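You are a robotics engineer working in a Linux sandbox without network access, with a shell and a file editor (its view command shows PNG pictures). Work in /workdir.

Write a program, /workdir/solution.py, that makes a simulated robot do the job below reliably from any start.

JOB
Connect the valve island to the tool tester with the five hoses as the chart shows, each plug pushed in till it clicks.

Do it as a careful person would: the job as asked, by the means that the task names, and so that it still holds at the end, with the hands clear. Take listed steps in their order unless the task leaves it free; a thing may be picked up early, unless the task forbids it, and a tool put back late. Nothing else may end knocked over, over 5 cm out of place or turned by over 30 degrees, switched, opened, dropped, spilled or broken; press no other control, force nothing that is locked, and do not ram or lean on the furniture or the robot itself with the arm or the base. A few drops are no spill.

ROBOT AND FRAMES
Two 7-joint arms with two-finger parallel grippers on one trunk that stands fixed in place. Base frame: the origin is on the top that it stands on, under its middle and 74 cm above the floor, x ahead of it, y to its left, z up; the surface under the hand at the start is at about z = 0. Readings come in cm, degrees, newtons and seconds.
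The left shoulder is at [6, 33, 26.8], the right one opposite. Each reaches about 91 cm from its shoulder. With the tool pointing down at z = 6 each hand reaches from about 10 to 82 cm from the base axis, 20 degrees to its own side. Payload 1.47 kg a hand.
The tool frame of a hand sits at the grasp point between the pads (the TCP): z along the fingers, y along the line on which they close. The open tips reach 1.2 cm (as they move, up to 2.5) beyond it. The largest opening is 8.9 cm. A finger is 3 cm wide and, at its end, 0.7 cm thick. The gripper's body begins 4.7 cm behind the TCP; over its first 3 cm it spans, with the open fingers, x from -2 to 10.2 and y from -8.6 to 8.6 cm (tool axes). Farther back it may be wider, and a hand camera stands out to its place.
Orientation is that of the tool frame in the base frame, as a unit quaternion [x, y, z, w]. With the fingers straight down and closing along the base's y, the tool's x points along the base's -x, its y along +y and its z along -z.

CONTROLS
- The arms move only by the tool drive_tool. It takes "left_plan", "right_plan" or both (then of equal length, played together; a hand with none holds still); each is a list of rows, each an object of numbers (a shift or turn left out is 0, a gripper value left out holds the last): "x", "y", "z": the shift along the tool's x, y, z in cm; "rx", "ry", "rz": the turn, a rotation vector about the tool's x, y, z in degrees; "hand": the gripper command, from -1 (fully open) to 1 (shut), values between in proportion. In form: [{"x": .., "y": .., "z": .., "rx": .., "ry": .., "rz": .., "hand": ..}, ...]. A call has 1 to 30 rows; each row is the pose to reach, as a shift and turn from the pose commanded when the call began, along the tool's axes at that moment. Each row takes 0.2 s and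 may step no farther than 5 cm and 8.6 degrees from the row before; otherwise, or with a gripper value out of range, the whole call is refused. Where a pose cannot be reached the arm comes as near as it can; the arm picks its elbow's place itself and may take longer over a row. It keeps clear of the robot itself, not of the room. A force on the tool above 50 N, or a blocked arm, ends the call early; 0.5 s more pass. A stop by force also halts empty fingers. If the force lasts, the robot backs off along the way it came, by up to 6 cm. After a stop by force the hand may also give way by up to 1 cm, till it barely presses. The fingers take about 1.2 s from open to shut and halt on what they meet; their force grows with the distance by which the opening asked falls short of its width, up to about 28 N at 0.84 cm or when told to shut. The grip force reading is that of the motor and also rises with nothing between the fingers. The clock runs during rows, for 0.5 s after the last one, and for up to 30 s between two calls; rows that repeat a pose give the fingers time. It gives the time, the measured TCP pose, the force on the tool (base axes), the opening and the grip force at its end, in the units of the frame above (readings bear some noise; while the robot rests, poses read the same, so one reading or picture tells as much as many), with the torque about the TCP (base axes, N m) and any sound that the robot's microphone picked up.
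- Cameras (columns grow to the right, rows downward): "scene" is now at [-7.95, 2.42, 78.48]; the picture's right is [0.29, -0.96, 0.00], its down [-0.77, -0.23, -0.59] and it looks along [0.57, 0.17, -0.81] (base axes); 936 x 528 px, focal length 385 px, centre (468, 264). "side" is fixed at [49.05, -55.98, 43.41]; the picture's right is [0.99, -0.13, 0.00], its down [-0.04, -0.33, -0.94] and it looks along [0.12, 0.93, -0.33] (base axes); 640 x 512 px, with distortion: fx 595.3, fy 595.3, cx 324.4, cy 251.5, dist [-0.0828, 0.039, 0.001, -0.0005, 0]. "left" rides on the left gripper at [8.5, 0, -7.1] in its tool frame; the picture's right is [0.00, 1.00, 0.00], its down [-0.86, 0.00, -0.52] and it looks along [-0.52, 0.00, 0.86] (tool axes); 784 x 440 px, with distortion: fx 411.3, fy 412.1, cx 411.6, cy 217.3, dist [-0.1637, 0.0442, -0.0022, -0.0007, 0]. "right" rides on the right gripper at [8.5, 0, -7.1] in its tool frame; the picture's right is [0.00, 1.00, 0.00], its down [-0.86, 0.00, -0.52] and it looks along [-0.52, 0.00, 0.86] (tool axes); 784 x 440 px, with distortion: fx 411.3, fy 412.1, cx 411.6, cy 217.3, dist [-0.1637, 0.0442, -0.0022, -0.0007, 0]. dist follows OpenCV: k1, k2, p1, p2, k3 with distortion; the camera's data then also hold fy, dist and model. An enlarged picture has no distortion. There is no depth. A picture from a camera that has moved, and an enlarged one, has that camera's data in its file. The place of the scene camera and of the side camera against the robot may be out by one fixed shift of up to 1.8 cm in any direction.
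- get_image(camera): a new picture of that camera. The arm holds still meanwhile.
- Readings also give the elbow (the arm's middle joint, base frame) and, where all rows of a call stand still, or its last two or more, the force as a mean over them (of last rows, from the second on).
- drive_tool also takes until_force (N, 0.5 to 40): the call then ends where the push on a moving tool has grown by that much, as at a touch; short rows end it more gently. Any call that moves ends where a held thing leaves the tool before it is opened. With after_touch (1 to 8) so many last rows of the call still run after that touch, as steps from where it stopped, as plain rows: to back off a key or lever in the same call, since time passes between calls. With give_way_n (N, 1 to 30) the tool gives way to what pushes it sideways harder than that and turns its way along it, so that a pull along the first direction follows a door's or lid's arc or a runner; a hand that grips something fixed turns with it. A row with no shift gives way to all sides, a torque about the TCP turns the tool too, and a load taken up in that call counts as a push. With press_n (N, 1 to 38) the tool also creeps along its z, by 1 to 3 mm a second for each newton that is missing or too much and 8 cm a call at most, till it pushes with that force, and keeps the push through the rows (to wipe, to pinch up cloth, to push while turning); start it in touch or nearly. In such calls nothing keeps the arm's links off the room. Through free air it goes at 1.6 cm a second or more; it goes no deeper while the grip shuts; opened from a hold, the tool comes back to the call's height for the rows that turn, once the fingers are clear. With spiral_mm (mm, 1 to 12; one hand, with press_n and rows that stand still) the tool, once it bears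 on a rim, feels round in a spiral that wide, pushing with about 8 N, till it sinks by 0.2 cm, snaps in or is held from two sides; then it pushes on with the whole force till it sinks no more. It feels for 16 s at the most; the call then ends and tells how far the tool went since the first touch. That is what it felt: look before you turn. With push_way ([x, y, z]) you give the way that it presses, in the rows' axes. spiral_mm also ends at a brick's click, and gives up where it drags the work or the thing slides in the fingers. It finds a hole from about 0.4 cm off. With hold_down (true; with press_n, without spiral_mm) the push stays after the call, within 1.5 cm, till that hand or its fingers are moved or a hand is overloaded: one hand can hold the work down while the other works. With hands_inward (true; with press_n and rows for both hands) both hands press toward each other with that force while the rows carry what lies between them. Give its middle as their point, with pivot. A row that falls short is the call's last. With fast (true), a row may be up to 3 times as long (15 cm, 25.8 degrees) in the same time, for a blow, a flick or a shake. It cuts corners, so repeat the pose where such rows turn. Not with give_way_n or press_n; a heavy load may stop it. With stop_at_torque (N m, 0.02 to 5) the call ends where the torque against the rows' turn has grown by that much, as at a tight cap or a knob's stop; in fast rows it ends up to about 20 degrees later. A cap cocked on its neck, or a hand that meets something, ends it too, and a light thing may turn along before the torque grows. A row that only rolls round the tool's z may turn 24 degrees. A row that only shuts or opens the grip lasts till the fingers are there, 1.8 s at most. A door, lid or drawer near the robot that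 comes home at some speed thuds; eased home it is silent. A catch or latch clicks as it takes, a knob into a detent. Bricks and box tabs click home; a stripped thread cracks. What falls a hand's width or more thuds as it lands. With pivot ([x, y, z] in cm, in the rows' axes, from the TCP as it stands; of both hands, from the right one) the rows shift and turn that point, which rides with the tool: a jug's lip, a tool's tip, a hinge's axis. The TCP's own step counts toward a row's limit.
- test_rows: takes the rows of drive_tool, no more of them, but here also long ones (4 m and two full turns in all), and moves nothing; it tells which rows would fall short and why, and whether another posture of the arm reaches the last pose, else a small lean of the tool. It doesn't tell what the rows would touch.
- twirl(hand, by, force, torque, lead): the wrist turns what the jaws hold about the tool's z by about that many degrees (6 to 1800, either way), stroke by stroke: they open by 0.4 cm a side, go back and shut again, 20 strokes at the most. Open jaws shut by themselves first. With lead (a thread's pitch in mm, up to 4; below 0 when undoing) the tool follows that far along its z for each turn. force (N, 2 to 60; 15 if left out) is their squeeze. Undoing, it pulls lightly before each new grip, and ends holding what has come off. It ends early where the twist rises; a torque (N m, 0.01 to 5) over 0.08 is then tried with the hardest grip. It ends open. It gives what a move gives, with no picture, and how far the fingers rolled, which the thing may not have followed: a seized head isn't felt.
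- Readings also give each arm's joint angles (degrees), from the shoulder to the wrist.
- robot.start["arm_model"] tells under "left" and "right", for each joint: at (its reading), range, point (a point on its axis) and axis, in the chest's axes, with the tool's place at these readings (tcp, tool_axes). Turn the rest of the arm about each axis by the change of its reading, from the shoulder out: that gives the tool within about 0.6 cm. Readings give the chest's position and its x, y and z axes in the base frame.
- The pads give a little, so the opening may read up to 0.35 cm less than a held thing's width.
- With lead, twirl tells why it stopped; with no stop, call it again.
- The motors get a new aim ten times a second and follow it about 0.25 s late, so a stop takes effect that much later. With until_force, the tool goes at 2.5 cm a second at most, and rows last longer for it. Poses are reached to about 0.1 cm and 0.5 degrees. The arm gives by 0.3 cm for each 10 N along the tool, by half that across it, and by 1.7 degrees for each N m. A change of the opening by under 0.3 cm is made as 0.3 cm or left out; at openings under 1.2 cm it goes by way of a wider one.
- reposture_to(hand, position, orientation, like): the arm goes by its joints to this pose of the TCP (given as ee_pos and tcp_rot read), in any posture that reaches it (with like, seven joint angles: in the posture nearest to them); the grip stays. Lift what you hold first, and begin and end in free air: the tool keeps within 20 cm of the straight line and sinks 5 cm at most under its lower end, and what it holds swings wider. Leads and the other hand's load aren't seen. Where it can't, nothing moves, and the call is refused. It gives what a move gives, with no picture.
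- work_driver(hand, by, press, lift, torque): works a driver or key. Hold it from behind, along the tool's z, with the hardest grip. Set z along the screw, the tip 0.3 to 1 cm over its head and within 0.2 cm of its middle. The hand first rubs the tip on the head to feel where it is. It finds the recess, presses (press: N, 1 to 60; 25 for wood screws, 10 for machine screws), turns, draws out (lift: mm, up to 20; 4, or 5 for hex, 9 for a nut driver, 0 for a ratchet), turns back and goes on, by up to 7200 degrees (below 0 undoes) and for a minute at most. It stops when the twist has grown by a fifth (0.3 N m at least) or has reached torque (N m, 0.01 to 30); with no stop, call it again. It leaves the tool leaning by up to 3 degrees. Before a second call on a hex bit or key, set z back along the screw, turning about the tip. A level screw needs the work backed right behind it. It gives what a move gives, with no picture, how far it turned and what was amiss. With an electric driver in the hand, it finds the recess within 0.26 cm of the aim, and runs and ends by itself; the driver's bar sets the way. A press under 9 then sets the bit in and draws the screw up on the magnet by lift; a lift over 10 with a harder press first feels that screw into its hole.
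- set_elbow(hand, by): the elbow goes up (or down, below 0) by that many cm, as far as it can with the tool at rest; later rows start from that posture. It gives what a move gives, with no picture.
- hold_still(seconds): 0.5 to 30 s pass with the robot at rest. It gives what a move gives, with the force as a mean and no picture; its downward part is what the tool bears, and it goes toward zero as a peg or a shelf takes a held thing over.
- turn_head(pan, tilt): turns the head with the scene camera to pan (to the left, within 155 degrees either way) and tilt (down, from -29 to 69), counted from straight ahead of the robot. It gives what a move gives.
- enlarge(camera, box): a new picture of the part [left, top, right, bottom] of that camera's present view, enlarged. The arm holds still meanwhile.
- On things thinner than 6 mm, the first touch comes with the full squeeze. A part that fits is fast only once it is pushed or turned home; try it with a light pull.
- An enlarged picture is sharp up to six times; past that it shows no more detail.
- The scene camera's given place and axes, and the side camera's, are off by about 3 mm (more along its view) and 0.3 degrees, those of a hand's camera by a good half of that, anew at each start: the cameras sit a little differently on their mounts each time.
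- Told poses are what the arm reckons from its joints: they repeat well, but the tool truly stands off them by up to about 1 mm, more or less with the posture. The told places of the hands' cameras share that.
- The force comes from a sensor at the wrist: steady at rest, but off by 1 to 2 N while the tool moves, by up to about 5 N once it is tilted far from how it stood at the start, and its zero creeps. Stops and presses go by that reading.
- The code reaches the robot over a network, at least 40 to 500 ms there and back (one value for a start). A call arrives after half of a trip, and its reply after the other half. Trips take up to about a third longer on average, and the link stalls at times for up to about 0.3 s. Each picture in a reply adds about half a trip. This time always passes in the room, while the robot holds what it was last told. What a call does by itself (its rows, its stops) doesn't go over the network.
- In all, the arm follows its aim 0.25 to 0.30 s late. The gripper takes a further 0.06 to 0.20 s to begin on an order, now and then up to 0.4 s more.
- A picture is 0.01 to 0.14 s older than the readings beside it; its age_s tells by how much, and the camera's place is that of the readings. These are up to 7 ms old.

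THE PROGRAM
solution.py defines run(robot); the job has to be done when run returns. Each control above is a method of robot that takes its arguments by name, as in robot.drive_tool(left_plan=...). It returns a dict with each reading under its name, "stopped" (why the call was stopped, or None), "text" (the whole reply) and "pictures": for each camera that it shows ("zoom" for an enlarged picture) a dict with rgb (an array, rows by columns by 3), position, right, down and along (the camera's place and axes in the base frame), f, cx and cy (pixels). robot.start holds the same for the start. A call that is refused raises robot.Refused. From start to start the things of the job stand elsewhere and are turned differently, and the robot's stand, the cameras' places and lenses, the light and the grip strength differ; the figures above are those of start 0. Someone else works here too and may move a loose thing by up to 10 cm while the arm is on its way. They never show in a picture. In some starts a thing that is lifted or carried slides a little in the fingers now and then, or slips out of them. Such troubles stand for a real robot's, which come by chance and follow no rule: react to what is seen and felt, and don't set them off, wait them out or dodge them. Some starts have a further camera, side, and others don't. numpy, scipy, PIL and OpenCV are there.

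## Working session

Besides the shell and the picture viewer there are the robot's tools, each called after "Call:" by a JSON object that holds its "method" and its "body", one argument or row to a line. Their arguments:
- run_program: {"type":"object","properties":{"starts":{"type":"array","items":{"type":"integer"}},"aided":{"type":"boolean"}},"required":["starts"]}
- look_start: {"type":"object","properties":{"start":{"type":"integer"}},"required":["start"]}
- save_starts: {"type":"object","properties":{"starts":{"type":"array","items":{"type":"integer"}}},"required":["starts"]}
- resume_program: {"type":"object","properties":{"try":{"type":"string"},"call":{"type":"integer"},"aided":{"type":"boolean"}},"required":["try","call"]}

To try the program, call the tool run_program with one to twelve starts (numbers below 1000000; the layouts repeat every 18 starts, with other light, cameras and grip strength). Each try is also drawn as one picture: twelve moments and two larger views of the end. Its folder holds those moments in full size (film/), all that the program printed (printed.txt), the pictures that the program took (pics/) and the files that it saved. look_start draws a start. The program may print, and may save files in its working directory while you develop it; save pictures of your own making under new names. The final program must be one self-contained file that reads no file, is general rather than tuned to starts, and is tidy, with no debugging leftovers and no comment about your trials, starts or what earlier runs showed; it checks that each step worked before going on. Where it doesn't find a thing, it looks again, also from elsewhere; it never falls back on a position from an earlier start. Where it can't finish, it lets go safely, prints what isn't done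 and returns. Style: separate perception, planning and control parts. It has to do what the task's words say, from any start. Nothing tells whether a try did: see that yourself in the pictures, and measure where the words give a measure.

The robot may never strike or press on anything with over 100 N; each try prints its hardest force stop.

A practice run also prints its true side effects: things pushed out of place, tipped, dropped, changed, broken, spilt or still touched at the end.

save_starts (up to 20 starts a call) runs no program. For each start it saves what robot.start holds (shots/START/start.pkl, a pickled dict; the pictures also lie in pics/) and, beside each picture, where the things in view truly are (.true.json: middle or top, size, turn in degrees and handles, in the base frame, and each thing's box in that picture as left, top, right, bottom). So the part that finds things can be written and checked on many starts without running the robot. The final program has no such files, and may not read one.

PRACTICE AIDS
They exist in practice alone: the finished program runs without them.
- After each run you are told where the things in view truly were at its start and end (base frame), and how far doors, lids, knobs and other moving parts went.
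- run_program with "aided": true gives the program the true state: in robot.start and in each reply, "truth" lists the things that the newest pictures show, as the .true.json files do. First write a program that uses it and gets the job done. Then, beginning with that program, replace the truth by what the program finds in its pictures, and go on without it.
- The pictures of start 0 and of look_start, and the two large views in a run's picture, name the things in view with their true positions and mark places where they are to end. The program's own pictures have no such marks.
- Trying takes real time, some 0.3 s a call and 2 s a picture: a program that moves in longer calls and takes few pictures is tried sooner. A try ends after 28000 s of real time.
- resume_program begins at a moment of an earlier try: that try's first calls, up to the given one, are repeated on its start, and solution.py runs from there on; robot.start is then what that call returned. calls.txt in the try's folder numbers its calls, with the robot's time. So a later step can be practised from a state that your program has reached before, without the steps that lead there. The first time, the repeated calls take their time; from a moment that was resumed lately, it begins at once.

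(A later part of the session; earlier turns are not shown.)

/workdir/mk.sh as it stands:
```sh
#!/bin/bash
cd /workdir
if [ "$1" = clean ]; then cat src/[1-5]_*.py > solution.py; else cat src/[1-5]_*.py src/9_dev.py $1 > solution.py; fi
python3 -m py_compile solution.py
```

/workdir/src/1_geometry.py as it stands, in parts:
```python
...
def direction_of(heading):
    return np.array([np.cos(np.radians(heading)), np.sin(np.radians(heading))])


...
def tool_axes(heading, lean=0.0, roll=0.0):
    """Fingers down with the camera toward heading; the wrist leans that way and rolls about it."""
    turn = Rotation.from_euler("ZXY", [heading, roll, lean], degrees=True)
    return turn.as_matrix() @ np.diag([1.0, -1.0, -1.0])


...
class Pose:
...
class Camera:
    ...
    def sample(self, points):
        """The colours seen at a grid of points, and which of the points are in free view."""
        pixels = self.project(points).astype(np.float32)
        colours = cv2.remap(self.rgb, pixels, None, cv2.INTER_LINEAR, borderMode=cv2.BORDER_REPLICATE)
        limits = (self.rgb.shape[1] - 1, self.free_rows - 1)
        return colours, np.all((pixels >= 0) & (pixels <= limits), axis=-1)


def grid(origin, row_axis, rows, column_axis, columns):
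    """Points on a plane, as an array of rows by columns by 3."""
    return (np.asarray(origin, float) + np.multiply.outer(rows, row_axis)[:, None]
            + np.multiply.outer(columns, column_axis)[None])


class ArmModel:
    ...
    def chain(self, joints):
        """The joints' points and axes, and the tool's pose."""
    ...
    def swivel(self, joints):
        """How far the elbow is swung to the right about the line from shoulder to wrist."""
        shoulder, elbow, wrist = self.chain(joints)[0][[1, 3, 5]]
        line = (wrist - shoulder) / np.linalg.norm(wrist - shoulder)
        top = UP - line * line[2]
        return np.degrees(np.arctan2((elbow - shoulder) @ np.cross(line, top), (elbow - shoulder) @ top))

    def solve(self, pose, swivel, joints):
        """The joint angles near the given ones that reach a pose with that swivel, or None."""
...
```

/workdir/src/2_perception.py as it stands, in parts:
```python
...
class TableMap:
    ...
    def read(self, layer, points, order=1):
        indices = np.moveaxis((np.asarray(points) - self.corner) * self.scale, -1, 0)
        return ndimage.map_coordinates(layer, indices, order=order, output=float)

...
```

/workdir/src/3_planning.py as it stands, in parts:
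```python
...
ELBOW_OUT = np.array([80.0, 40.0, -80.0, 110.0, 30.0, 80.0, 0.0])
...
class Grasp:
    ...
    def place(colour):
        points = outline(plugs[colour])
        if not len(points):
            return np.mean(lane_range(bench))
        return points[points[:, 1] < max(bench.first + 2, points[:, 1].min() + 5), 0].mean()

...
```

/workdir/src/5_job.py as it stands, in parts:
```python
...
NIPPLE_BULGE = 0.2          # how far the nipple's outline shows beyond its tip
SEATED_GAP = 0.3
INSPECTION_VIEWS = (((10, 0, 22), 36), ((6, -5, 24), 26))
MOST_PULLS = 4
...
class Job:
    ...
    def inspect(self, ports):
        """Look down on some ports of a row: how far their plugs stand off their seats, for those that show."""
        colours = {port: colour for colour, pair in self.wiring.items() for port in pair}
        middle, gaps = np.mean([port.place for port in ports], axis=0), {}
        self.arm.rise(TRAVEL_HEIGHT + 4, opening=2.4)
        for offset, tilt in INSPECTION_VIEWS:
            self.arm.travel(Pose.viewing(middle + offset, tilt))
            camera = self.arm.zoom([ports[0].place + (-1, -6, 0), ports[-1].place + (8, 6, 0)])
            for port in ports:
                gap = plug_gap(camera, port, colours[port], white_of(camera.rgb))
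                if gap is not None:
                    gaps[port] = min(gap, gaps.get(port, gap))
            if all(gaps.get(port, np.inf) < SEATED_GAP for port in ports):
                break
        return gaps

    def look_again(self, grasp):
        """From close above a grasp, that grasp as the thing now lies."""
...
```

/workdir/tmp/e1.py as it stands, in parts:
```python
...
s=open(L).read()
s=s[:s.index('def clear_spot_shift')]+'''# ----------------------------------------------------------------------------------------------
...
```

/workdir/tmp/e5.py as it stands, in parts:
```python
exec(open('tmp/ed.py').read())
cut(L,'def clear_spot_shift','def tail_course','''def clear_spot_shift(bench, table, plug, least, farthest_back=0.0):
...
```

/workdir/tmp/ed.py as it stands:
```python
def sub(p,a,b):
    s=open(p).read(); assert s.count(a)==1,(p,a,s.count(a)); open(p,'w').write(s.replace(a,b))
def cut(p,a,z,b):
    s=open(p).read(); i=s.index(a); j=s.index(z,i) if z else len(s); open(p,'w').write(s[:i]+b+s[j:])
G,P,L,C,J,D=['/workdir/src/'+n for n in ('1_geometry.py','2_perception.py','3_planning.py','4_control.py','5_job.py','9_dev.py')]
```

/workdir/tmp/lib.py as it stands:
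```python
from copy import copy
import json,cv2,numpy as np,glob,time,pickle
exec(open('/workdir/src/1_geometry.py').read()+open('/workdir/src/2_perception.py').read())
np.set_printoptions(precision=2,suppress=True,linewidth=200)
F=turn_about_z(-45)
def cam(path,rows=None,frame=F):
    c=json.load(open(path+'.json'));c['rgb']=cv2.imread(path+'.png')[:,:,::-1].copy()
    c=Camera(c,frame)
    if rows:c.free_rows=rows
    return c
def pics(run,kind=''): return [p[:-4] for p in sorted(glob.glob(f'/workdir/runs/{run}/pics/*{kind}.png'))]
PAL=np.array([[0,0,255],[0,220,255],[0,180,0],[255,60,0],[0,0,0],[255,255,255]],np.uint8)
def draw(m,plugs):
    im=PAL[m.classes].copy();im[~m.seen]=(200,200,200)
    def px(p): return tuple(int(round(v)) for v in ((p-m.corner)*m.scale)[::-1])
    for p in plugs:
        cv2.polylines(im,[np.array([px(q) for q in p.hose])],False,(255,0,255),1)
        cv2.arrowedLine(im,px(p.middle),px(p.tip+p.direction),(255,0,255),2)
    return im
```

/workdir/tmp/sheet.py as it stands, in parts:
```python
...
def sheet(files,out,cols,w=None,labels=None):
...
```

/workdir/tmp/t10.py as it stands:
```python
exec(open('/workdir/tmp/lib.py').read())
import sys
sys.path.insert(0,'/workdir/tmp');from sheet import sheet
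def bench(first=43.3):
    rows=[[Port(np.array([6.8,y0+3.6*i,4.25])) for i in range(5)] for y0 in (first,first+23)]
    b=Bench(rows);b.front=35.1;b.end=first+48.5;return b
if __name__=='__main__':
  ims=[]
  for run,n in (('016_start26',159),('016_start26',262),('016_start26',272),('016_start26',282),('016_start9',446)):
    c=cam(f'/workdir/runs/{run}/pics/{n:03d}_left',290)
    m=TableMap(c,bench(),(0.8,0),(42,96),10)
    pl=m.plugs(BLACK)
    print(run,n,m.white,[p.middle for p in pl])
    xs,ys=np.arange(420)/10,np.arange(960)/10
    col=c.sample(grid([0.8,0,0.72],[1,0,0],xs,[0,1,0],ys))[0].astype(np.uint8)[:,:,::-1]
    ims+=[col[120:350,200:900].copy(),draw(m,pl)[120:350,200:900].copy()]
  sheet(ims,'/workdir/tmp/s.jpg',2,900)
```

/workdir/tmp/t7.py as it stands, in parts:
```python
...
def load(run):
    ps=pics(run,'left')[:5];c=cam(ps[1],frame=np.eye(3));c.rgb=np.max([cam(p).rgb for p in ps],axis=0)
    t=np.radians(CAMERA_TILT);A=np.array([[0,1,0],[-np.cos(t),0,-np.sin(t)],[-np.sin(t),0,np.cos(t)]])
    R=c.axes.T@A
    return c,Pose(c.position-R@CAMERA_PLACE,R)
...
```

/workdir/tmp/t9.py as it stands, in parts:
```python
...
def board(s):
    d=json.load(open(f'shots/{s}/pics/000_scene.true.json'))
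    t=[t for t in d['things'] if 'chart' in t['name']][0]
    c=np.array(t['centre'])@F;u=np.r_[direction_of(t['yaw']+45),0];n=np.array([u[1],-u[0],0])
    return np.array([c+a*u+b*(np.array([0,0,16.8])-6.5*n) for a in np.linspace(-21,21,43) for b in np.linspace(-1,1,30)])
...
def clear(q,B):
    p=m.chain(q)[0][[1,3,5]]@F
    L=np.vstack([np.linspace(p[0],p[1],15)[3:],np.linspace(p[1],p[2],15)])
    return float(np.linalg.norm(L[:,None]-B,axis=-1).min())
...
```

```bash
cd /workdir && tail -n +36 runs/024_start17/log.txt | grep -E '^[0-9]' | grep -v enlarge | cut -c1-120 | awk '{$2="";print}' | sed 's/ q .*//' | cut -c1-100; ls runs/024_start17/film | tr '\n' ' '
```

```text
22  follow<touch_down<take p [22.64 38.27 4.24] h-94 F [ 0. -0.14 0.3 ] w 2.39
23  nudge<touch_down<take p [22.72 38.52 2.69] h-94 F [-0.28 -0.71 0.8 ] w 2.39
24  nudge<touch_down<take p [22.67 38.44 2.8 ] h-94 F [-0.35 -0.35 0.1 ] w 2.39 q
25  nudge<close_on<take p [22.67 38.45 2.79] h-94 F [-0.22 -0.4 0.05] w 1.4 q
27  follow<connect<g p [22.61 38.42 9.98] h-94 F [ 0. -0.28 -0.2 ] w 1.4
28  travel<connect<g p [18.7 50.48 9.97] h-85 F [ 0.14 -0.71 -0.1 ] w 1.4
29  travel<connect<g p [18.7 62.9 10.04] h-85 F [ 0.14 -0.99 -0.2 ] w 1.4
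30  travel<connect<g p [14.4 69.86 10. ] h-0 F [ 0.28 -0.42 -0.3 ] w 1.44
32  follow<insert<connect p [11.5 69.9 6.18] h0 F [ 0.35 -0.78 -0.2 ] w 1.44
33  follow<insert<connect p [10.94 69.86 6.17] h0 F [ 0.35 -0.35 -0.3 ] w 1.44
34  nudge<push_home<g p [10.34 69.87 6.25] h0 F [ 0.28 -0.57 -0.4 ] w 1.44 q
35  nudge<push_home<g p [10.09 69.91 6.22] h0 F [ 0.92 -0.35 -0.6 ] w 1.44 q
36  nudge<push_home<g p [ 9.94 69.88 6.15] h-0 F [ 4.74 1.06 -2.7 ] w 1.44 q
37  nudge<push_home<g p [ 9.81 69.85 6.14] h-0 F [ 6.86 -0.35 -0.9 ] w 1.44 q
38  nudge<push_home<g p [ 9.52 69.88 6.15] h-0 F [ 6.15 -0.64 0.5 ] w 1.44 q
39  nudge<push_home<g p [ 9.43 69.86 6.16] h-0 F [ 9.62 -1.41 0.7 ] w 1.44 q
40  nudge<push_home<g p [ 9.36 69.82 6.18] h-1 F [13.44 1.13 -0.6 ] w 1.44 q
41  nudge<push_home<g p [ 9.3 69.81 6.19] h-1 F [16.26 0.28 1.1 ] w 1.44 q
42  nudge<push_home<g p [ 8.85 69.85 6.19] h-0 F [14.35 -0.35 1.6 ] w 1.44
43  nudge<unload<push_home p [ 8.87 69.88 6.17] h-0 F [ 5.23 -1.84 0.9 ] w 1.44 q
44  nudge<unload<push_home p [ 8.89 69.88 6.16] h0 F [ 0.99 -0.28 -0.4 ] w 1.44 q
45  nudge<holds_fast<push_home p [ 8.94 69.89 6.1 ] h0 F [-4.17 -1.91 0.8 ] w 1.44 q
46  nudge<holds_fast<push_home p [ 8.94 69.88 6.1 ] h-0 F [-0.49 -0.78 0.3 ] w 1.44 q
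47  nudge<grip<connect p [ 8.94 69.88 6.1 ] h-0 F [-0.01 -0.58 -0.11] w 2.32 q
48  follow<rise<survey p [ 9.02 69.87 14.05] h-0 F [-0.07 -0.21 0. ] w 2.32
49  travel<survey<handle_next p [22.69 46.35 41.55] h-0 F [ 0.64 -0.35 -0.3 ] w 2.32
50  look<survey<handle_next<advance
51  travel<look_again<g p [26.95 38.04 12.6 ] h88 F [ 0.49 -0.21 0. ] w 2.32
52  look<look_again<g<take
53  follow<take<g p [26.86 37.45 10.11] h88 F [ 0. -0.57 -0.2 ] w 2.6
54  follow<touch_down<take p [26.86 36.64 4.24] h88 F [ 0.42 -0.28 -0.6 ] w 2.6
55  nudge<touch_down<take p [26.86 36.49 2.71] h88 F [ 0.21 -0.35 0.7 ] w 2.6
56  nudge<touch_down<take p [26.86 36.48 2.89] h88 F [ 0.21 -0.64 0.2 ] w 2.6 q
57  nudge<close_on<take p [26.88 36.47 2.9 ] h88 F [ 0.4 -0.65 -0.17] w 1.4 q
59  follow<connect<g p [26.88 36.44 9.97] h88 F [ 0. 0. -0.5] w 1.4
60  travel<connect<g p [14.58 43.3 9.98] h-0 F [ 0.49 -0.35 -0.4 ] w 1.44
62  follow<insert<connect p [11.82 43.36 6.36] h-0 F [ 0. -0.42 -0.2 ] w 1.4
63  follow<insert<connect p [11.15 43.31 6.33] h-0 F [ 0.14 -0.42 -0.3 ] w 1.4
64  nudge<push_home<g p [10.51 43.37 6.33] h-0 F [ 0.35 -0.35 -0.4 ] w 1.4 q
65  nudge<push_home<g p [10.27 43.36 6.37] h-0 F [ 0.21 -0.21 -0.4 ] w 1.4 q
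66  nudge<push_home<g p [10.16 43.31 6.35] h-0 F [ 4.53 -1.27 -1.7 ] w 1.4 q
67  nudge<push_home<g p [10.14 43.29 6.38] h-0 F [ 9.48 0.42 -4.3 ] w 1.4 q
68  nudge<push_home<g p [ 9.85 43.28 6.3 ] h-0 F [ 7.64 -2.12 -2.9 ] w 1.4 q
69  nudge<push_home<g p [ 9.57 43.29 6.28] h-0 F [ 8.34 -1.41 -0.6 ] w 1.4 q
70  nudge<push_home<g p [ 9.51 43.28 6.3 ] h-0 F [11.53 -1.63 0. ] w 1.4 q
71  nudge<push_home<g p [ 9.43 43.27 6.33] h-0 F [15.2 -1.48 -1.7 ] w 1.4 q
72  nudge<push_home<g p [ 9.38 43.26 6.34] h-0 F [17.75 -0.78 -1. ] w 1.4 q
73  nudge<push_home<g p [ 8.95 43.27 6.35] h-0 F [17.11 -0.99 -0.4 ] w 1.4
74  nudge<unload<push_home p [ 9.02 43.29 6.27] h-0 F [ 2.19 -1.48 3.2 ] w 1.4 q
75  nudge<unload<push_home p [ 9.02 43.27 6.27] h-0 F [1.41 1.27 2.2 ] w 1.4 q
76  nudge<unload<push_home p [ 9.03 43.28 6.27] h-0 F [ 0.92 -0.07 0.2 ] w 1.4 q
77  nudge<holds_fast<push_home p [ 9.06 43.3 6.23] h0 F [-5.8 0.14 2.4 ] w 1.4 q
78  nudge<holds_fast<push_home p [ 9.04 43.28 6.25] h-0 F [-1.7 1.13 1. ] w 1.4 q
79  nudge<grip<connect p [ 9.14 43.25 6.24] h-0 F [-0.42 -0.04 0.19] w 2.32 q
80  nudge<grip<let_go p [ 9.14 43.25 6.24] h-0 F [ 0.08 -0.69 -0.04] w 2.32 q
81  follow<rise<let_go p [ 9.09 43.26 19.94] h-0 F [ 0.21 -0.92 -0.5 ] w 2.32
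00_0s.png 01_24s.png 02_49s.png 03_76s.png 04_98s.png 05_124s.png 06_165s.png 07_208s.png 08_262s.png 09_324s.png 10_402s.png 11_484s.png 
```

```bash
cd /workdir && cat > tmp/t15.py <<'E'
exec(open('/workdir/tmp/t10.py').read().split("if __name__")[0])
ims=[];lab=[]
for p in ['023_start17/pics/328_left']+[f'024_start17/pics/{n}_left' for n in (329,331,346,348,380)]+[x[14:] for x in pics('023_start17','left')[-14:]]:
    c=cam('/workdir/runs/'+p)
    if c.position[2]<40 and '024' not in p: continue
    col=c.sample(grid([4,48,4.5],[1,0,0],np.arange(0,9,0.03)[::-1],[0,1,0],np.arange(0,12,0.03)[::-1]))[0].astype(np.uint8)[:,:,::-1].copy()
    for x in (6.8,9.5): cv2.line(col,(0,int((13-x)/0.03)),(400,int((13-x)/0.03)),(255,0,255),1)
    ims.append(col);lab.append(p)
sheet(ims,'/workdir/tmp/s.jpg',4,400,labels=lab)
E
python3 tmp/t15.py
```

```text
(no output)
```

View /workdir/tmp/s.jpg

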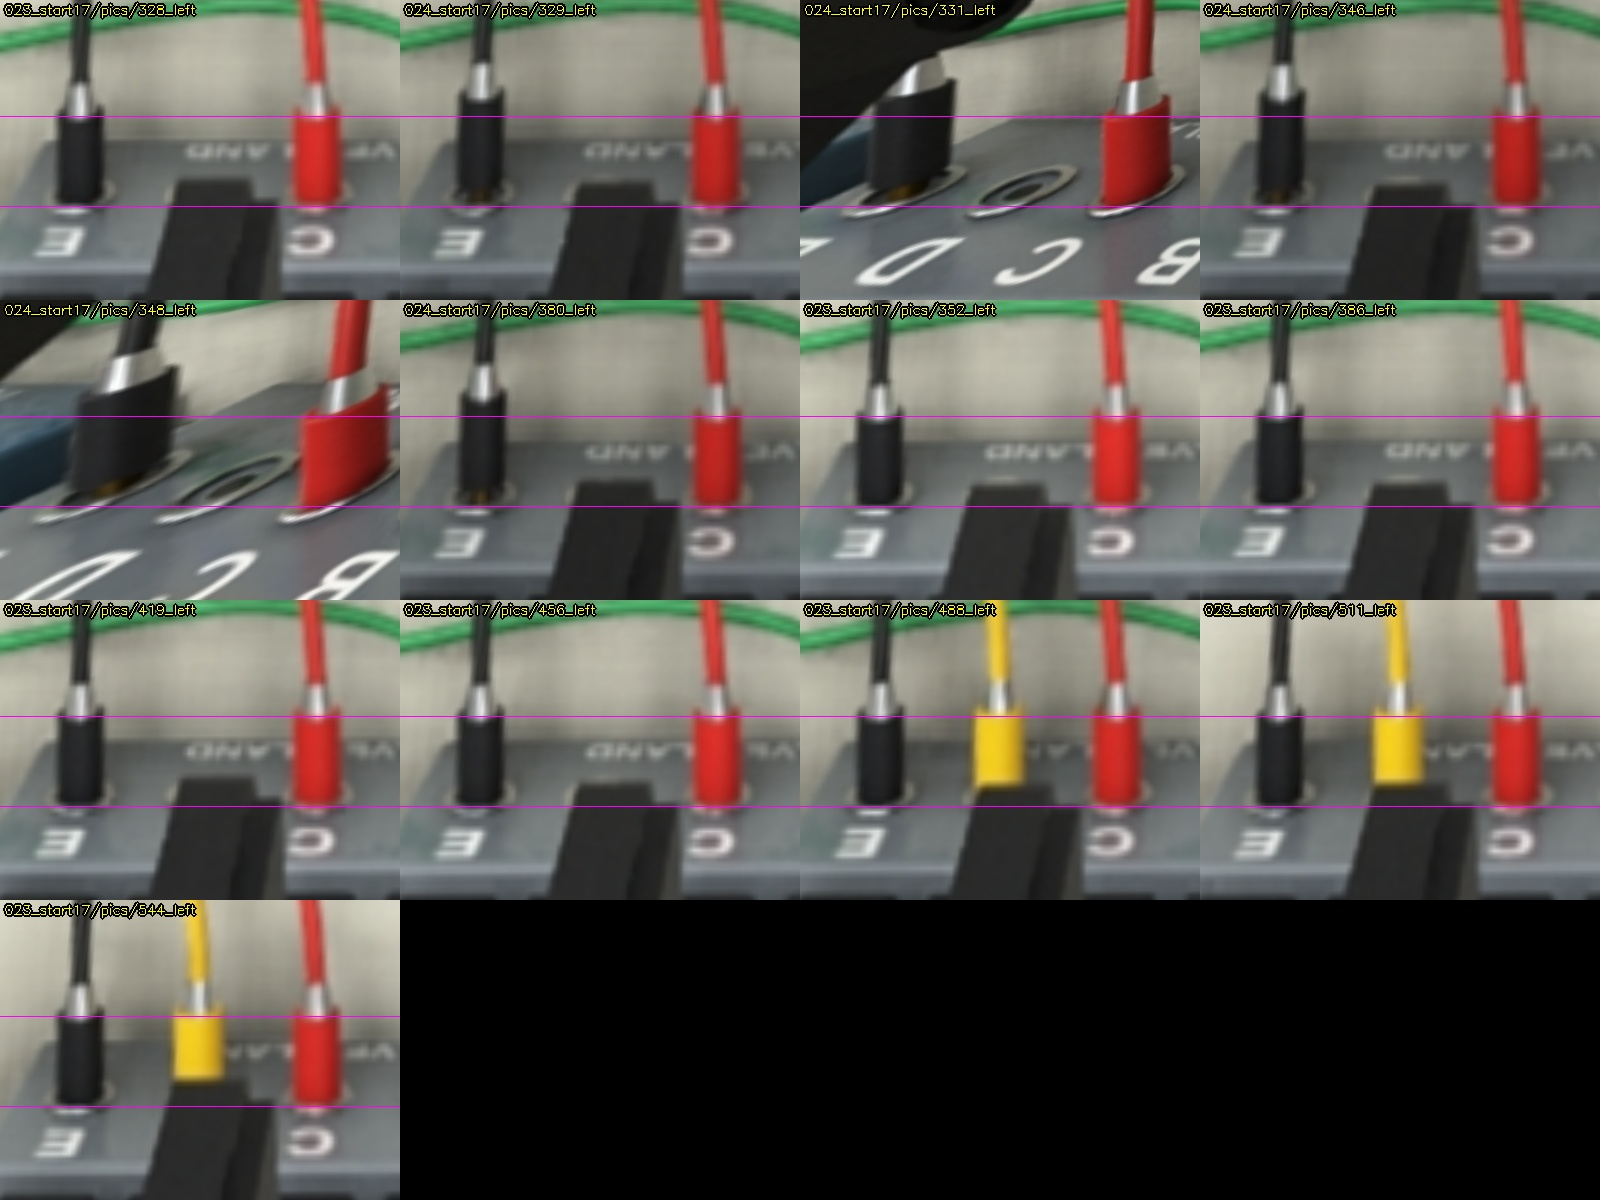

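```bash
cd /workdir && python3 - <<'E'
exec(open('tmp/ed.py').read())
sub(J,"SEATED_GAP = 0.3\n","SEATED_GAP = 0.25\n")
sub(J,"""                break
        return gaps
""","""                break
        # What the plugs of a row have in common is the error in the row's place.
        common = np.clip(np.median(list(gaps.values())), -0.1, 0.25) if len(gaps) > 2 else 0.05
        return {port: gap - common for port, gap in gaps.items()}
""")
E
python3 tmp/res.py 023_start17 286; cat tmp/t9.py; ls runs/023_start8/pics | tr '\n' ' ' | cut -c1-900
```

```text
exec(open('/workdir/tmp/t10.py').read().split("if __name__")[0]); exec(open('/workdir/src/3_planning.py').read())
def board(s):
    d=json.load(open(f'shots/{s}/pics/000_scene.true.json'))
    t=[t for t in d['things'] if 'chart' in t['name']][0]
    c=np.array(t['centre'])@F;u=np.r_[direction_of(t['yaw']+45),0];n=np.array([u[1],-u[0],0])
    return np.array([c+a*u+b*(np.array([0,0,16.8])-6.5*n) for a in np.linspace(-21,21,43) for b in np.linspace(-1,1,30)])
st=pickle.load(open('shots/2/start.pkl','rb'));m=ArmModel(st['arm_model']['left'],np.array(st['chest position']))
head=np.array(st['pictures']['scene']['position'])
pp=lambda p: plan_posture(m,Pose(F@p.position,F@p.axes),head)
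def clear(q,B):
    p=m.chain(q)[0][[1,3,5]]@F
    L=np.vstack([np.linspace(p[0],p[1],15)[3:],np.linspace(p[1],p[2],15)])
    return float(np.linalg.norm(L[:,None]-B,axis=-1).min())
if __name__=='__main__':
  B=board(8)
  for first,lane,spot,reach,h in ((38.3,10.4,(11,31),14,True),(43.3,27.7,(28,40),12,True),(43.3,10.4,(11,45),20,False),(38.3,10.4,(11,45),25,False)):
    g=Grasp(Plug(0,np.array(spot),np.array([0,-1.])), np.array(spot,float), np.array([0,-1.]), reach, 1.7, 90,hoisted=h)
    last=(g.pose.backed(5).position,pp(g.pose.backed(5)));print(first,lane,spot)
    for p in waypoints(g.pose.backed(5),staging_path(bench(first),g,lane,np.array([27.6,-19])),7,25):
        q=pp(p);p=p.position
        if q is None: print(p,None);continue
        P=np.array([m.chain(last[1]*(1-u)+q*u)[2].position@F-(last[0]*(1-u)+p*u) for u in np.linspace(0,1,11)])
        print('  ',p,q.round(0),'sw %.0f'%m.swivel(q),abs(P).max(0),'%.1f'%clear(q,B));last=(p,q)
000_left.json 000_left.png 000_right.json 000_right.png 000_scene.json 000_scene.png 000_side.json 000_side.png 010_left.json 010_left.png 012_left.json 012_left.png 015_left.json 015_left.png 017_left.json 017_left.png 019_zoom.json 019_zoom.png 022_zoom.json 022_zoom.png 024_zoom.json 024_zoom.png 026_zoom.json 026_zoom.png 029_left.json 029_left.png 031_left.json 031_left.png 033_left.json 033_left.png 037_left.json 037_left.png 040_left.json 040_left.png 076_left.json 076_left.png 078_left.json 078_left.png 103_left.json 103_left.png 105_left.json 105_left.png 129_left.json 129_left.png 132_left.json 132_left.png 156_left.json 156_left.png 158_left.json 158_left.png 178_left.json 178_left.png 180_left.json 180_left.png 195_left.json 195_left.png 197_left.json 197_left.png 204_zoom.json 204_zoom.png 209_zoom.json 209_zoom.png 231_left.json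 231_left.png 233_left.json 233_left.png 240_z
```

Call:
{"method": "resume_program", "body": {
  "try": "023_start17",
  "call": 286
}}

```text
start 17: the program ran to its end; ended at 731 s after 287 calls; force stops 0; side effects: none; picture: runs/025_start17/film.png
truly, at the start (base frame, cm): blue hose middle [47.4, 25.3, 0.6]; blue hose plug middle [35.0, 6.1, 0.7], turned 141.0 degrees; blue hose plug middle [57.1, 45.9, 0.8], turned 134.0 degrees; green hose middle [52.9, 38.0, 0.4]; green hose plug middle [38.8, 20.1, 0.7], turned -39.0 degrees; green hose plug middle [67.2, 55.8, 0.7], turned -37.0 degrees; red hose middle [59.1, 19.6, 0.4]; red hose plug middle [42.8, 3.5, 0.7], turned 134.0 degrees; red hose plug middle [75.5, 35.4, 0.7], turned 134.0 degrees; yellow hose middle [49.5, 28.4, 0.4]; yellow hose plug middle [33.4, 12.2, 0.7], turned -42.0 degrees; yellow hose plug middle [65.8, 44.3, 0.7], turned -43.0 degrees; black hose middle [62.8, 27.8, 0.4]; black hose plug middle [46.6, 11.6, 0.7], turned -45.0 degrees; black hose plug middle [79.2, 43.7, 0.7], turned 135.0 degrees; air line chart middle [34.2, 57.8, 16.8], turned 29.0 degrees
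truly, at the end (base frame, cm): blue hose middle [52.5, 26.8, 2.9]; blue hose plug middle [36.2, 25.1, 4.2], turned 49.0 degrees; blue hose plug middle [55.0, 43.8, 4.1], turned 61.0 degrees; green hose middle [54.3, 27.1, 3.0]; green hose plug middle [38.7, 27.6, 4.2], turned -130.0 degrees; green hose plug middle [52.4, 41.3, 4.2], turned -103.0 degrees; red hose middle [58.2, 32.9, 2.0]; red hose plug middle [41.3, 30.2, 4.2], turned -132.0 degrees; red hose plug middle [60.1, 49.0, 4.2], turned 21.0 degrees; yellow hose middle [60.1, 34.4, 3.2]; yellow hose plug middle [43.9, 32.7, 4.1], turned 57.0 degrees; yellow hose plug middle [62.6, 51.5, 4.1], turned 59.0 degrees; black hose middle [60.9, 33.5, 2.1]; black hose plug middle [46.4, 35.2, 4.1], turned -123.0 degrees; black hose plug middle [57.5, 46.4, 4.2], turned 18.0 degrees; air line chart middle [34.2, 57.8, 16.8], turned 29.0 degrees
All five hoses are connected as the chart shows.
```

```bash
cd /workdir && cat > tmp/t16.py <<'E'
exec(open('/workdir/tmp/t10.py').read().split("if __name__")[0])
import re
run=sys.argv[1]
d=json.load(open(f'shots/{int(run.split("start")[1])%18}/pics/000_scene.true.json'))
t=[t for t in d['things'] if 'chart' in t['name']][0]
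c0=np.array(t['centre'])@F;u=np.r_[direction_of(t['yaw']+45),0];n=np.array([u[1],-u[0],0]);v=np.array([0,0,16.8])-6.5*n;v/=np.linalg.norm(v)
print(c0,u)
ims=[];lab=[]
for p in pics(run,'left'):
    c=cam(p)
    if c.position[2]<30: continue
    col=c.sample(grid(c0,v,np.arange(5,-18,-0.08),u,np.arange(2,25,0.08)))[0].astype(np.uint8)[:,:,::-1].copy()
    cv2.line(col,(237,0),(237,400),(255,0,255),1)
    ims.append(col);lab.append(p[-8:])
sheet(ims,'/workdir/tmp/s.jpg',6,288,labels=lab)
E
python3 tmp/t16.py 023_start8
```

```text
[-11.38  54.8   16.8 ] [-0.03  1.    0.  ]
```

View /workdir/tmp/s.jpg

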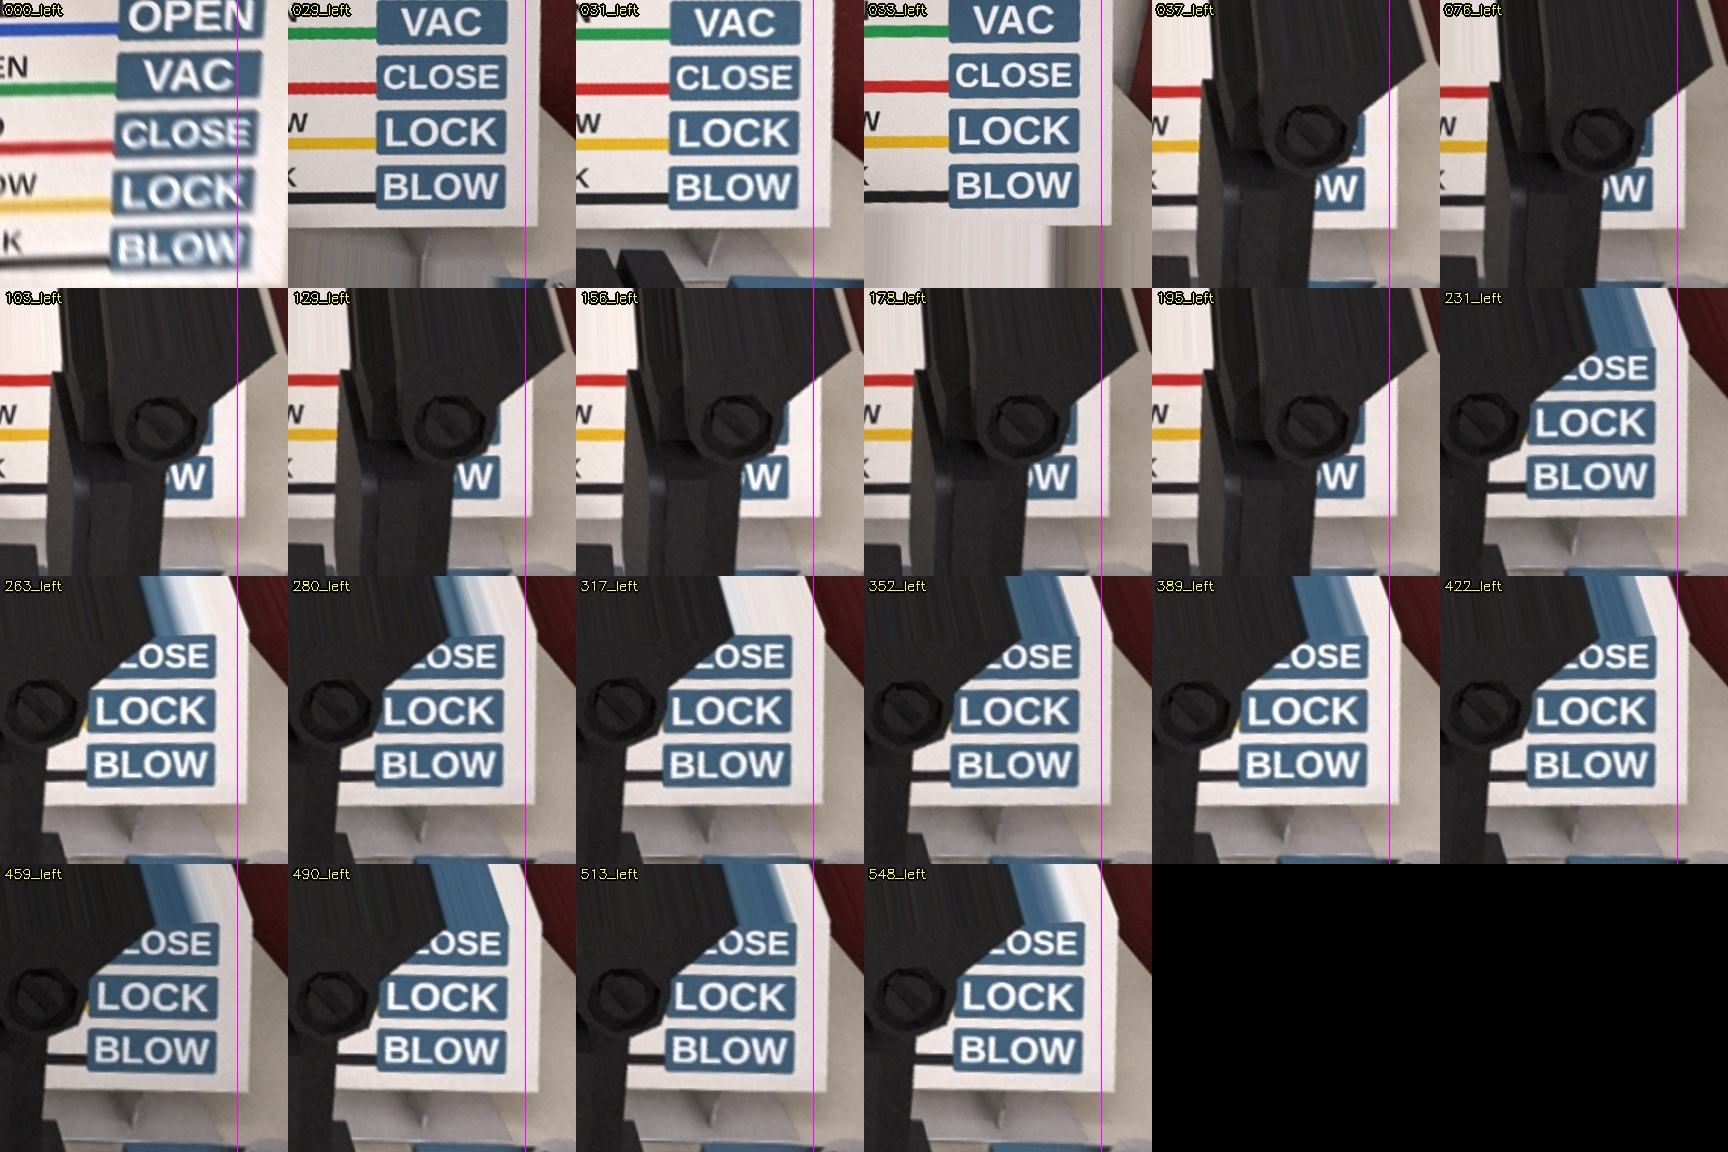

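```bash
cd /workdir && grep -E '^## (gaps|reseat)' runs/025_start17/log.txt; cat > tmp/t17.py <<'E'
exec(open('/workdir/tmp/t9.py').read().split("if __name__")[0])
import re
for run in sys.argv[1:]:
    B=board(int(run.split('start')[1])%18);last=None;rows=[]
    for l in open(f'runs/{run}/log.txt'):
        mm=re.search(r' q \[(.*?)\]',l)
        if not mm: continue
        q=np.array([float(v) for v in mm[1].split(',')])
        if last is not None:
            cs=[clear(last*(1-u)+q*u,B) for u in np.linspace(0,1,9)]
            rows.append((min(cs),l[:60].strip(),q,m.swivel(q)))
        last=q
    print(run)
    for r in sorted(rows,key=lambda r:r[0])[:5 if len(sys.argv)>2 else 12]: print('  %.1f'%r[0],r[1],r[2],'sw%.0f'%r[3])
E
python3 tmp/t17.py 023_start8; python3 - <<'E'
import json,numpy as np
for s in range(18):
    d=json.load(open(f'/workdir/shots/{s}/pics/000_scene.true.json'))
    t=[t for t in d['things'] if 'chart' in t['name']][0]
    c=np.array(t['centre']);print(s,round((c[0]-c[1])*.7071,1),round((c[0]+c[1])*.7071,1),t['yaw'],t.get('size'),end=' | ')
E
```

```text
## gaps [0.1, 0.0, 0.0, 0.0, 0.45]
## reseat 4 0.44999999999999973
## gaps [0.0, 0.05, 0.0, 0.0, 0.05]
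0 -16.8 60.1 62.0 [42.0, 13.0, 33.6] | 1 -14.4 61.9 56.0 [42.0, 13.0, 33.6] | 2 -12.3 57.0 45.0 [42.0, 13.0, 33.6] | 3 -16.3 66.0 41.0 [42.0, 13.0, 33.6] | 4 -14.2 56.9 54.0 [42.0, 13.0, 33.6] | 5 -16.8 60.9 63.0 [42.0, 13.0, 33.6] | 6 -15.3 61.2 58.0 [42.0, 13.0, 33.6] | 7 -16.8 59.5 65.0 [42.0, 13.0, 33.6] | 8 -11.4 54.8 47.0 [42.0, 13.0, 33.6] | 9 -16.1 59.7 58.0 [42.0, 13.0, 33.6] | 10 -12.2 59.5 41.0 [42.0, 13.0, 33.6] | 11 -19.2 57.9 48.0 [42.0, 13.0, 33.6] | 12 -19.2 61.8 62.0 [42.0, 13.0, 33.6] | 13 -15.2 62.7 56.0 [42.0, 13.0, 33.6] | 14 -15.9 60.2 50.0 [42.0, 13.0, 33.6] | 15 -12.4 65.2 45.0 [42.0, 13.0, 33.6] | 16 -21.2 59.4 30.0 [42.0, 13.0, 33.6] | 17 -16.7 65.1 29.0 [42.0, 13.0, 33.6] | Traceback (most recent call last):
  File "/workdir/tmp/t17.py", line 1, in <module>
    exec(open('/workdir/tmp/t9.py').read().split("if __name__")[0])
    ~~~~^^^^^^^^^^^^^^^^^^^^^^^^^^^^^^^^^^^^^^^^^^^^^^^^^^^^^^^^^^^
  File "<string>", line 1
    exec(open('/workdir/tmp/t10.py').read().split("
                                                  ^
SyntaxError: unterminated string literal (detected at line 1)
```

```bash
cd /workdir && sed -i '1s/.*/exec(open("\/workdir\/tmp\/t9.py").read().rsplit("if __name__",1)[0])/' tmp/t17.py && python3 tmp/t17.py 023_start8 && python3 tmp/t17.py 023_start2 023_start7 023_start10 016_start12 | cut -c1-130
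```

```text
023_start8
  3.7 390 530.0 travel<connect<g p [14.54 80.71  9.98] h-0 F [-0.3 [ 28.  64. -68.  74.  51.  79. -81.] sw57
  3.7 392 531.5 follow<insert<connect p [11.82 80.58  6.26] h-0 F [ 30.  66. -68.  81.  53.  74. -85.] sw58
  3.8 393 532.5 follow<insert<connect p [11.12 80.76  6.24] h-0 F [ 29.  66. -68.  82.  53.  74. -86.] sw58
  3.8 410 551.1 follow<rise<survey p [ 9.19 80.65 13.96] h0 F [-0. [ 31.  59. -73.  82.  49.  80. -87.] sw57
  4.0 411 553.4 travel<survey<handle_next p [22.66 46.25 41.47] h- [ 100.   44. -120.   95.   47.  101.  -58.] sw62
  4.6 254 362.8 travel<connect<g p [14.63 77.11 10.02] h-0 F [ 0.1 [ 37.  64. -73.  83.  54.  78. -83.] sw60
  4.6 256 364.4 follow<insert<connect p [11.89 77.03  6.42] h0 F [ [ 38.  66. -72.  90.  56.  74. -87.] sw61
  4.7 6 15.2 travel<make_room<learn_bench p [20.02 49.99 44.01] h- [  85.   39. -111.   80.   39.  111.  -59.] sw60
  4.7 257 365.3 follow<insert<connect p [11.33 77.12  6.41] h0 F [ [ 38.  66. -72.  90.  56.  74. -87.] sw61
  4.7 275 385.1 follow<rise<survey p [ 9.23 77.06 13.97] h0 F [-0. [ 40.  60. -79.  91.  51.  79. -89.] sw61
  4.9 276 387.2 travel<survey<handle_next p [22.72 46.27 41.55] h0 [ 100.   44. -120.   95.   47.  101.  -58.] sw62
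  4.9 17 25.8 travel<measure_ports<learn_bench p [11.55 73.74 13.0 [ 40.  62. -71.  80.  32.  85. -73.] sw58
023_start2
  6.8 6 15.0 travel<make_room<learn_bench p [20.02 49.93 43.98] h- [  86.   39. -111.   80.   39.  111.  -59.] sw60
  7.7 436 574.2 travel<connect<g p [14.52 75.68  9.98] h-0 F [ 0.8 [ 40.  62. -73.  87.  52.  77. -82.] sw59
  7.7 438 575.8 follow<insert<connect p [11.85 75.56  6.3 ] h0 F [ [ 40.  63. -70.  94.  54.  71. -85.] sw57
  7.7 439 576.6 follow<insert<connect p [11.26 75.7   6.21] h-0 F [ 40.  63. -71.  94.  55.  71. -87.] sw58
  7.7 457 594.4 follow<rise<survey p [ 9.22 75.69 14.02] h-0 F [ 0 [ 42.  57. -78.  94.  49.  78. -88.] sw57
023_start7
  5.0 252 351.9 travel<connect<g p [14.84 85.63 10.02] h-0 F [-0.1 [ 15.  71. -67.  54.  53.  85. -77.] sw61
  5.0 254 353.4 follow<insert<connect p [12.01 85.6   6.34] h-0 F [ 18.  71. -66.  64.  54.  79. -82.] sw60
  5.6 255 354.3 follow<insert<connect p [11.29 85.61  6.41] h-0 F [ 18.  70. -66.  65.  54.  78. -83.] sw59
  5.6 273 373.6 follow<rise<survey p [ 9.29 85.76 13.98] h0 F [0.5 [ 18.  65. -71.  65.  51.  85. -85.] sw61
  5.6 274 375.9 travel<survey<handle_next p [22.86 51.33 41.54] h0 [  88.   42. -114.   89.   49.  101.  -62.] sw60
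023_start10
  9.6 348 532.1 travel<connect<g p [14.65 80.61 10.01] h-0 F [-0.3 [ 29.  67. -72.  73.  55.  81. -82.] sw62
  9.6 350 534.0 follow<insert<connect p [12.01 80.55  6.43] h0 F [ [ 31.  69. -71.  80.  57.  77. -86.] sw62
  9.7 375 563.7 follow<insert<connect p [11.42 80.63  6.23] h0 F [ [ 30.  68. -71.  81.  56.  76. -86.] sw62
  9.7 393 586.7 follow<rise<survey p [ 8.94 80.82 14.08] h0 F [-0. [ 31.  62. -76.  81.  52.  82. -88.] sw61
  9.7 362 548.3 follow<insert<connect p [12.02 80.64  6.72] h0 F [ [ 30.  68. -70.  80.  56.  76. -86.] sw61
016_start12
  10.2 3 8.6 travel<make_room<learn_bench p [20.06 50.01 44.03] h0 [  85.   39. -111.   80.   38.  111.  -59.] sw60
  10.7 269 359.7 travel<connect<g p [14.44 80.75  9.95] h-0 F [-0.3 [ 28.  65. -69.  74.  51.  79. -81.] sw59
  10.7 271 361.1 follow<insert<connect p [11.41 80.7   6.32] h0 F [ [ 29.  66. -68.  81.  54.  74. -85.] sw58
  10.8 541 664.1 follow<rise<let_go p [ 9.33 80.7  20.01] h0 F [-0. [ 29.  56. -76.  76.  46.  87. -85.] sw58
  10.8 542 664.9 follow<rise<inspect p [ 9.33 80.7  20.02] h0 F [-0 [ 29.  56. -76.  76.  46.  87. -85.] sw58
```

```bash
cd /workdir && cat > tmp/t18.py <<'E'
exec(open("/workdir/tmp/t9.py").read().rsplit("if __name__",1)[0])
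print(m.limits.T)
Bs={s:board(s) for s in (8,7,2,4,1,10,9,0)}
for y,x,z in ((80.7,14.5,10),(80.7,9.2,6.3),(85.7,14.5,10),(85.7,9.2,6.3),(73.5,9.2,6.3),(66,9.2,6.3),(57,9.2,6.3)):
    p=Pose(np.array([x,y,z]),tool_axes(0,8));P=Pose(F@p.position,F@p.axes);q=ELBOW_OUT
    print(x,y)
    for sw in (40,56,64,72,80,88,96):
        q=m.solve(P,sw,q)
        if q is None: print(sw,None);q=ELBOW_OUT;continue
        pts=m.chain(q)[0][[1,3,5]]@F
        print('  ',sw,q.round(0),'elbow',pts[1].round(0),np.array([clear(q,B) for B in Bs.values()]).round(1))
E
python3 tmp/t18.py
```

```text
[[-175. -116. -175.   -3. -175.  -95. -175.]
 [ 175.  118.  175.  181.  175.  178.  175.]]
14.5 80.7
   40 [ 22.  54. -52.  76.  35.  72. -74.] elbow [ 3. 41. 41.] [3.4 6.6 6.1 5.1 9.  9.3 7.5 7.6]
   56 [ 28.  63. -67.  74.  49.  78. -80.] elbow [ 5. 40. 38.] [3.7 7.3 6.5 5.5 9.7 9.6 8.1 8.2]
   64 [ 30.  68. -74.  74.  56.  82. -83.] elbow [ 6. 40. 36.] [3.8 7.5 6.6 5.6 9.8 9.7 8.3 8.3]
   72 [ 31.  73. -80.  73.  63.  87. -85.] elbow [ 7. 40. 34.] [ 3.9  7.6  6.6  5.7 10.   9.7  8.4  8.5]
   80 [ 31.  78. -87.  73.  70.  91. -86.] elbow [ 8. 39. 33.] [ 3.9  7.7  6.6  5.7 10.   9.7  8.4  8.5]
   88 [ 31.  83. -93.  72.  76.  95. -87.] elbow [ 8. 40. 31.] [3.8 7.7 6.6 5.7 9.9 9.6 8.3 8.5]
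   96 [ 31.  88. -99.  72.  82. 100. -88.] elbow [ 8. 40. 29.] [3.7 7.6 6.5 5.6 9.8 9.5 8.2 8.4]
9.2 80.7
   40 [ 23.  54. -53.  87.  37.  64. -81.] elbow [ 3. 41. 42.] [3.5 6.7 6.3 5.2 9.2 9.4 7.7 7.7]
   56 [ 30.  64. -67.  86.  52.  72. -88.] elbow [ 6. 39. 38.] [ 3.9  7.6  6.7  5.7 10.   9.8  8.3  8.4]
   64 [ 32.  69. -74.  85.  59.  76. -90.] elbow [ 7. 39. 36.] [ 4.   7.8  6.8  5.8 10.1  9.9  8.5  8.6]
   72 [ 33.  75. -80.  85.  66.  81. -93.] elbow [ 8. 38. 34.] [ 4.1  8.   6.9  5.9 10.3  9.9  8.6  8.8]
   80 [ 34.  80. -85.  84.  72.  86. -94.] elbow [ 8. 38. 31.] [ 4.1  8.1  6.8  5.9 10.3  9.9  8.7  8.8]
   88 [ 34.  86. -91.  84.  78.  91. -95.] elbow [ 9. 38. 29.] [ 4.1  8.1  6.8  5.9 10.3  9.8  8.7  8.9]
   96 [ 33.  91. -97.  84.  84.  96. -96.] elbow [ 9. 39. 27.] [ 4.   8.   6.7  5.9 10.2  9.7  8.6  8.8]
14.5 85.7
   40 [ 10.  62. -46.  57.  33.  78. -72.] elbow [ 1. 47. 38.] [2.1 4.6 4.8 3.5 6.9 7.7 5.9 5.6]
   56 [ 15.  68. -62.  56.  48.  83. -77.] elbow [ 3. 46. 35.] [2.4 5.  5.1 3.8 7.3 8.  6.2 6.1]
   64 [ 16.  72. -70.  55.  56.  86. -79.] elbow [ 3. 46. 34.] [2.4 5.1 5.1 3.9 7.4 8.1 6.3 6.2]
   72 [ 17.  75. -77.  54.  63.  90. -80.] elbow [ 4. 46. 33.] [2.4 5.2 5.2 3.9 7.5 8.1 6.3 6.3]
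   80 [ 17.  79. -84.  54.  70.  93. -82.] elbow [ 4. 46. 32.] [2.4 5.3 5.1 3.9 7.5 8.  6.4 6.2]
   88 [ 18.  83. -91.  54.  77.  97. -82.] elbow [ 4. 46. 31.] [2.4 5.2 5.1 3.8 7.4 8.  6.3 6.2]
   96 [ 17.  86. -99.  53.  84. 100. -83.] elbow [ 4. 46. 29.] [2.3 5.2 5.  3.7 7.3 7.8 6.2 6.1]
9.2 85.7
   40 [ 12.  59. -48.  72.  35.  69. -79.] elbow [ 2. 45. 39.] [2.4 5.  5.2 3.9 7.4 8.1 6.3 6.1]
   56 [ 18.  68. -63.  70.  51.  75. -85.] elbow [ 4. 44. 36.] [2.8 5.7 5.5 4.3 8.  8.6 6.8 6.7]
   64 [ 20.  72. -70.  70.  58.  79. -87.] elbow [ 5. 44. 34.] [2.8 5.9 5.5 4.4 8.2 8.6 6.9 6.9]
   72 [ 21.  77. -77.  69.  65.  83. -89.] elbow [ 5. 44. 32.] [2.8 6.  5.6 4.5 8.3 8.6 7.  7. ]
   80 [ 22.  81. -84.  69.  72.  87. -91.] elbow [ 6. 44. 31.] [2.9 6.1 5.6 4.5 8.3 8.6 7.  7.1]
   88 [ 22.  86. -90.  68.  78.  92. -92.] elbow [ 6. 44. 29.] [2.8 6.1 5.5 4.4 8.2 8.5 7.  7. ]
   96 [ 22.  90. -97.  68.  85.  96. -92.] elbow [ 6. 44. 27.] [2.7 5.9 5.5 4.3 8.1 8.4 6.9 6.9]
9.2 73.5
   40 [ 39.  48. -60. 104.  40.  59. -82.] elbow [ 4. 35. 45.] [ 4.9  8.6  7.6  6.6 11.1 10.8  9.3  9.5]
   56 [ 45.  60. -72. 103.  54.  68. -89.] elbow [ 7. 32. 40.] [ 5.4  9.5  8.2  7.2 11.8 11.3  9.9 10.1]
   64 [ 47.  67. -78. 102.  60.  73. -92.] elbow [ 8. 32. 37.] [ 5.6  9.7  8.3  7.4 12.  11.4 10.1 10.4]
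   72 [ 48.  73. -83. 102.  66.  79. -95.] elbow [ 9. 31. 35.] [ 5.7  9.9  8.4  7.5 12.2 11.5 10.2 10.5]
   80 [ 49.  79. -87. 101.  72.  85. -96.] elbow [10. 31. 32.] [ 5.7 10.   8.4  7.5 12.2 11.5 10.3 10.6]
   88 [ 49.  86. -92. 101.  78.  90. -98.] elbow [10. 31. 29.] [ 5.7 10.1  8.4  7.5 12.3 11.4 10.3 10.7]
   96 [ 48.  92. -97. 101.  83.  96. -98.] elbow [10. 31. 26.] [ 5.6 10.1  8.2  7.5 12.2 11.3 10.3 10.6]
9.2 66
   40 [ 56.  44. -68. 119.  42.  56. -80.] elbow [ 3. 28. 47.] [ 6.2 10.2  8.9  7.9 12.6 12.  10.5 10.8]
   56 [ 61.  58. -78. 117.  56.  66. -89.] elbow [ 7. 25. 42.] [ 6.8 10.9  9.6  8.6 13.3 12.7 11.3 11.6]
   64 [ 62.  65. -82. 117.  62.  72. -92.] elbow [ 8. 25. 39.] [ 7.  11.2  9.8  8.8 13.5 12.9 11.6 11.8]
   72 [ 63.  72. -86. 116.  67.  78. -94.] elbow [ 9. 24. 36.] [ 7.2 11.4  9.9  9.  13.7 13.  11.7 12.1]
   80 [ 63.  79. -90. 116.  72.  84. -96.] elbow [10. 24. 32.] [ 7.2 11.6  9.9  9.1 13.8 13.  11.8 12.2]
   88 [ 63.  86. -93. 115.  77.  90. -97.] elbow [10. 24. 29.] [ 7.2 11.7  9.9  9.1 13.8 12.9 11.9 12.2]
   96 [ 62.  93. -97. 115.  82.  97. -98.] elbow [10. 24. 26.] [ 7.1 11.7  9.7  9.  13.8 12.8 11.8 12.2]
9.2 57
   40 [ 78.  41. -79. 133.  44.  54. -76.] elbow [ 0. 21. 48.] [ 7.6 11.6 10.2  9.3 14.  13.4 12.  12.2]
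   56 [ 81.  56. -84. 131.  57.  65. -84.] elbow [ 4. 17. 43.] [ 8.4 12.6 11.  10.1 14.9 14.1 12.9 13.2]
   64 [ 81.  64. -87. 131.  63.  71. -88.] elbow [ 5. 16. 40.] [ 8.7 12.9 11.3 10.5 15.2 14.4 13.2 13.5]
   72 [ 82.  71. -89. 130.  67.  77. -90.] elbow [ 6. 15. 36.] [ 8.9 13.2 11.5 10.7 15.5 14.5 13.4 13.8]
   80 [ 81.  79. -92. 130.  72.  84. -92.] elbow [ 7. 15. 33.] [ 8.9 13.4 11.5 10.8 15.6 14.6 13.6 13.9]
   88 [ 81.  86. -95. 129.  76.  91. -94.] elbow [ 8. 15. 29.] [ 8.9 13.5 11.5 10.8 15.7 14.5 13.6 14. ]
   96 [ 80.  94. -97. 129.  80.  97. -95.] elbow [ 8. 15. 26.] [ 8.9 13.5 11.4 10.8 15.6 14.4 13.6 14. ]
```

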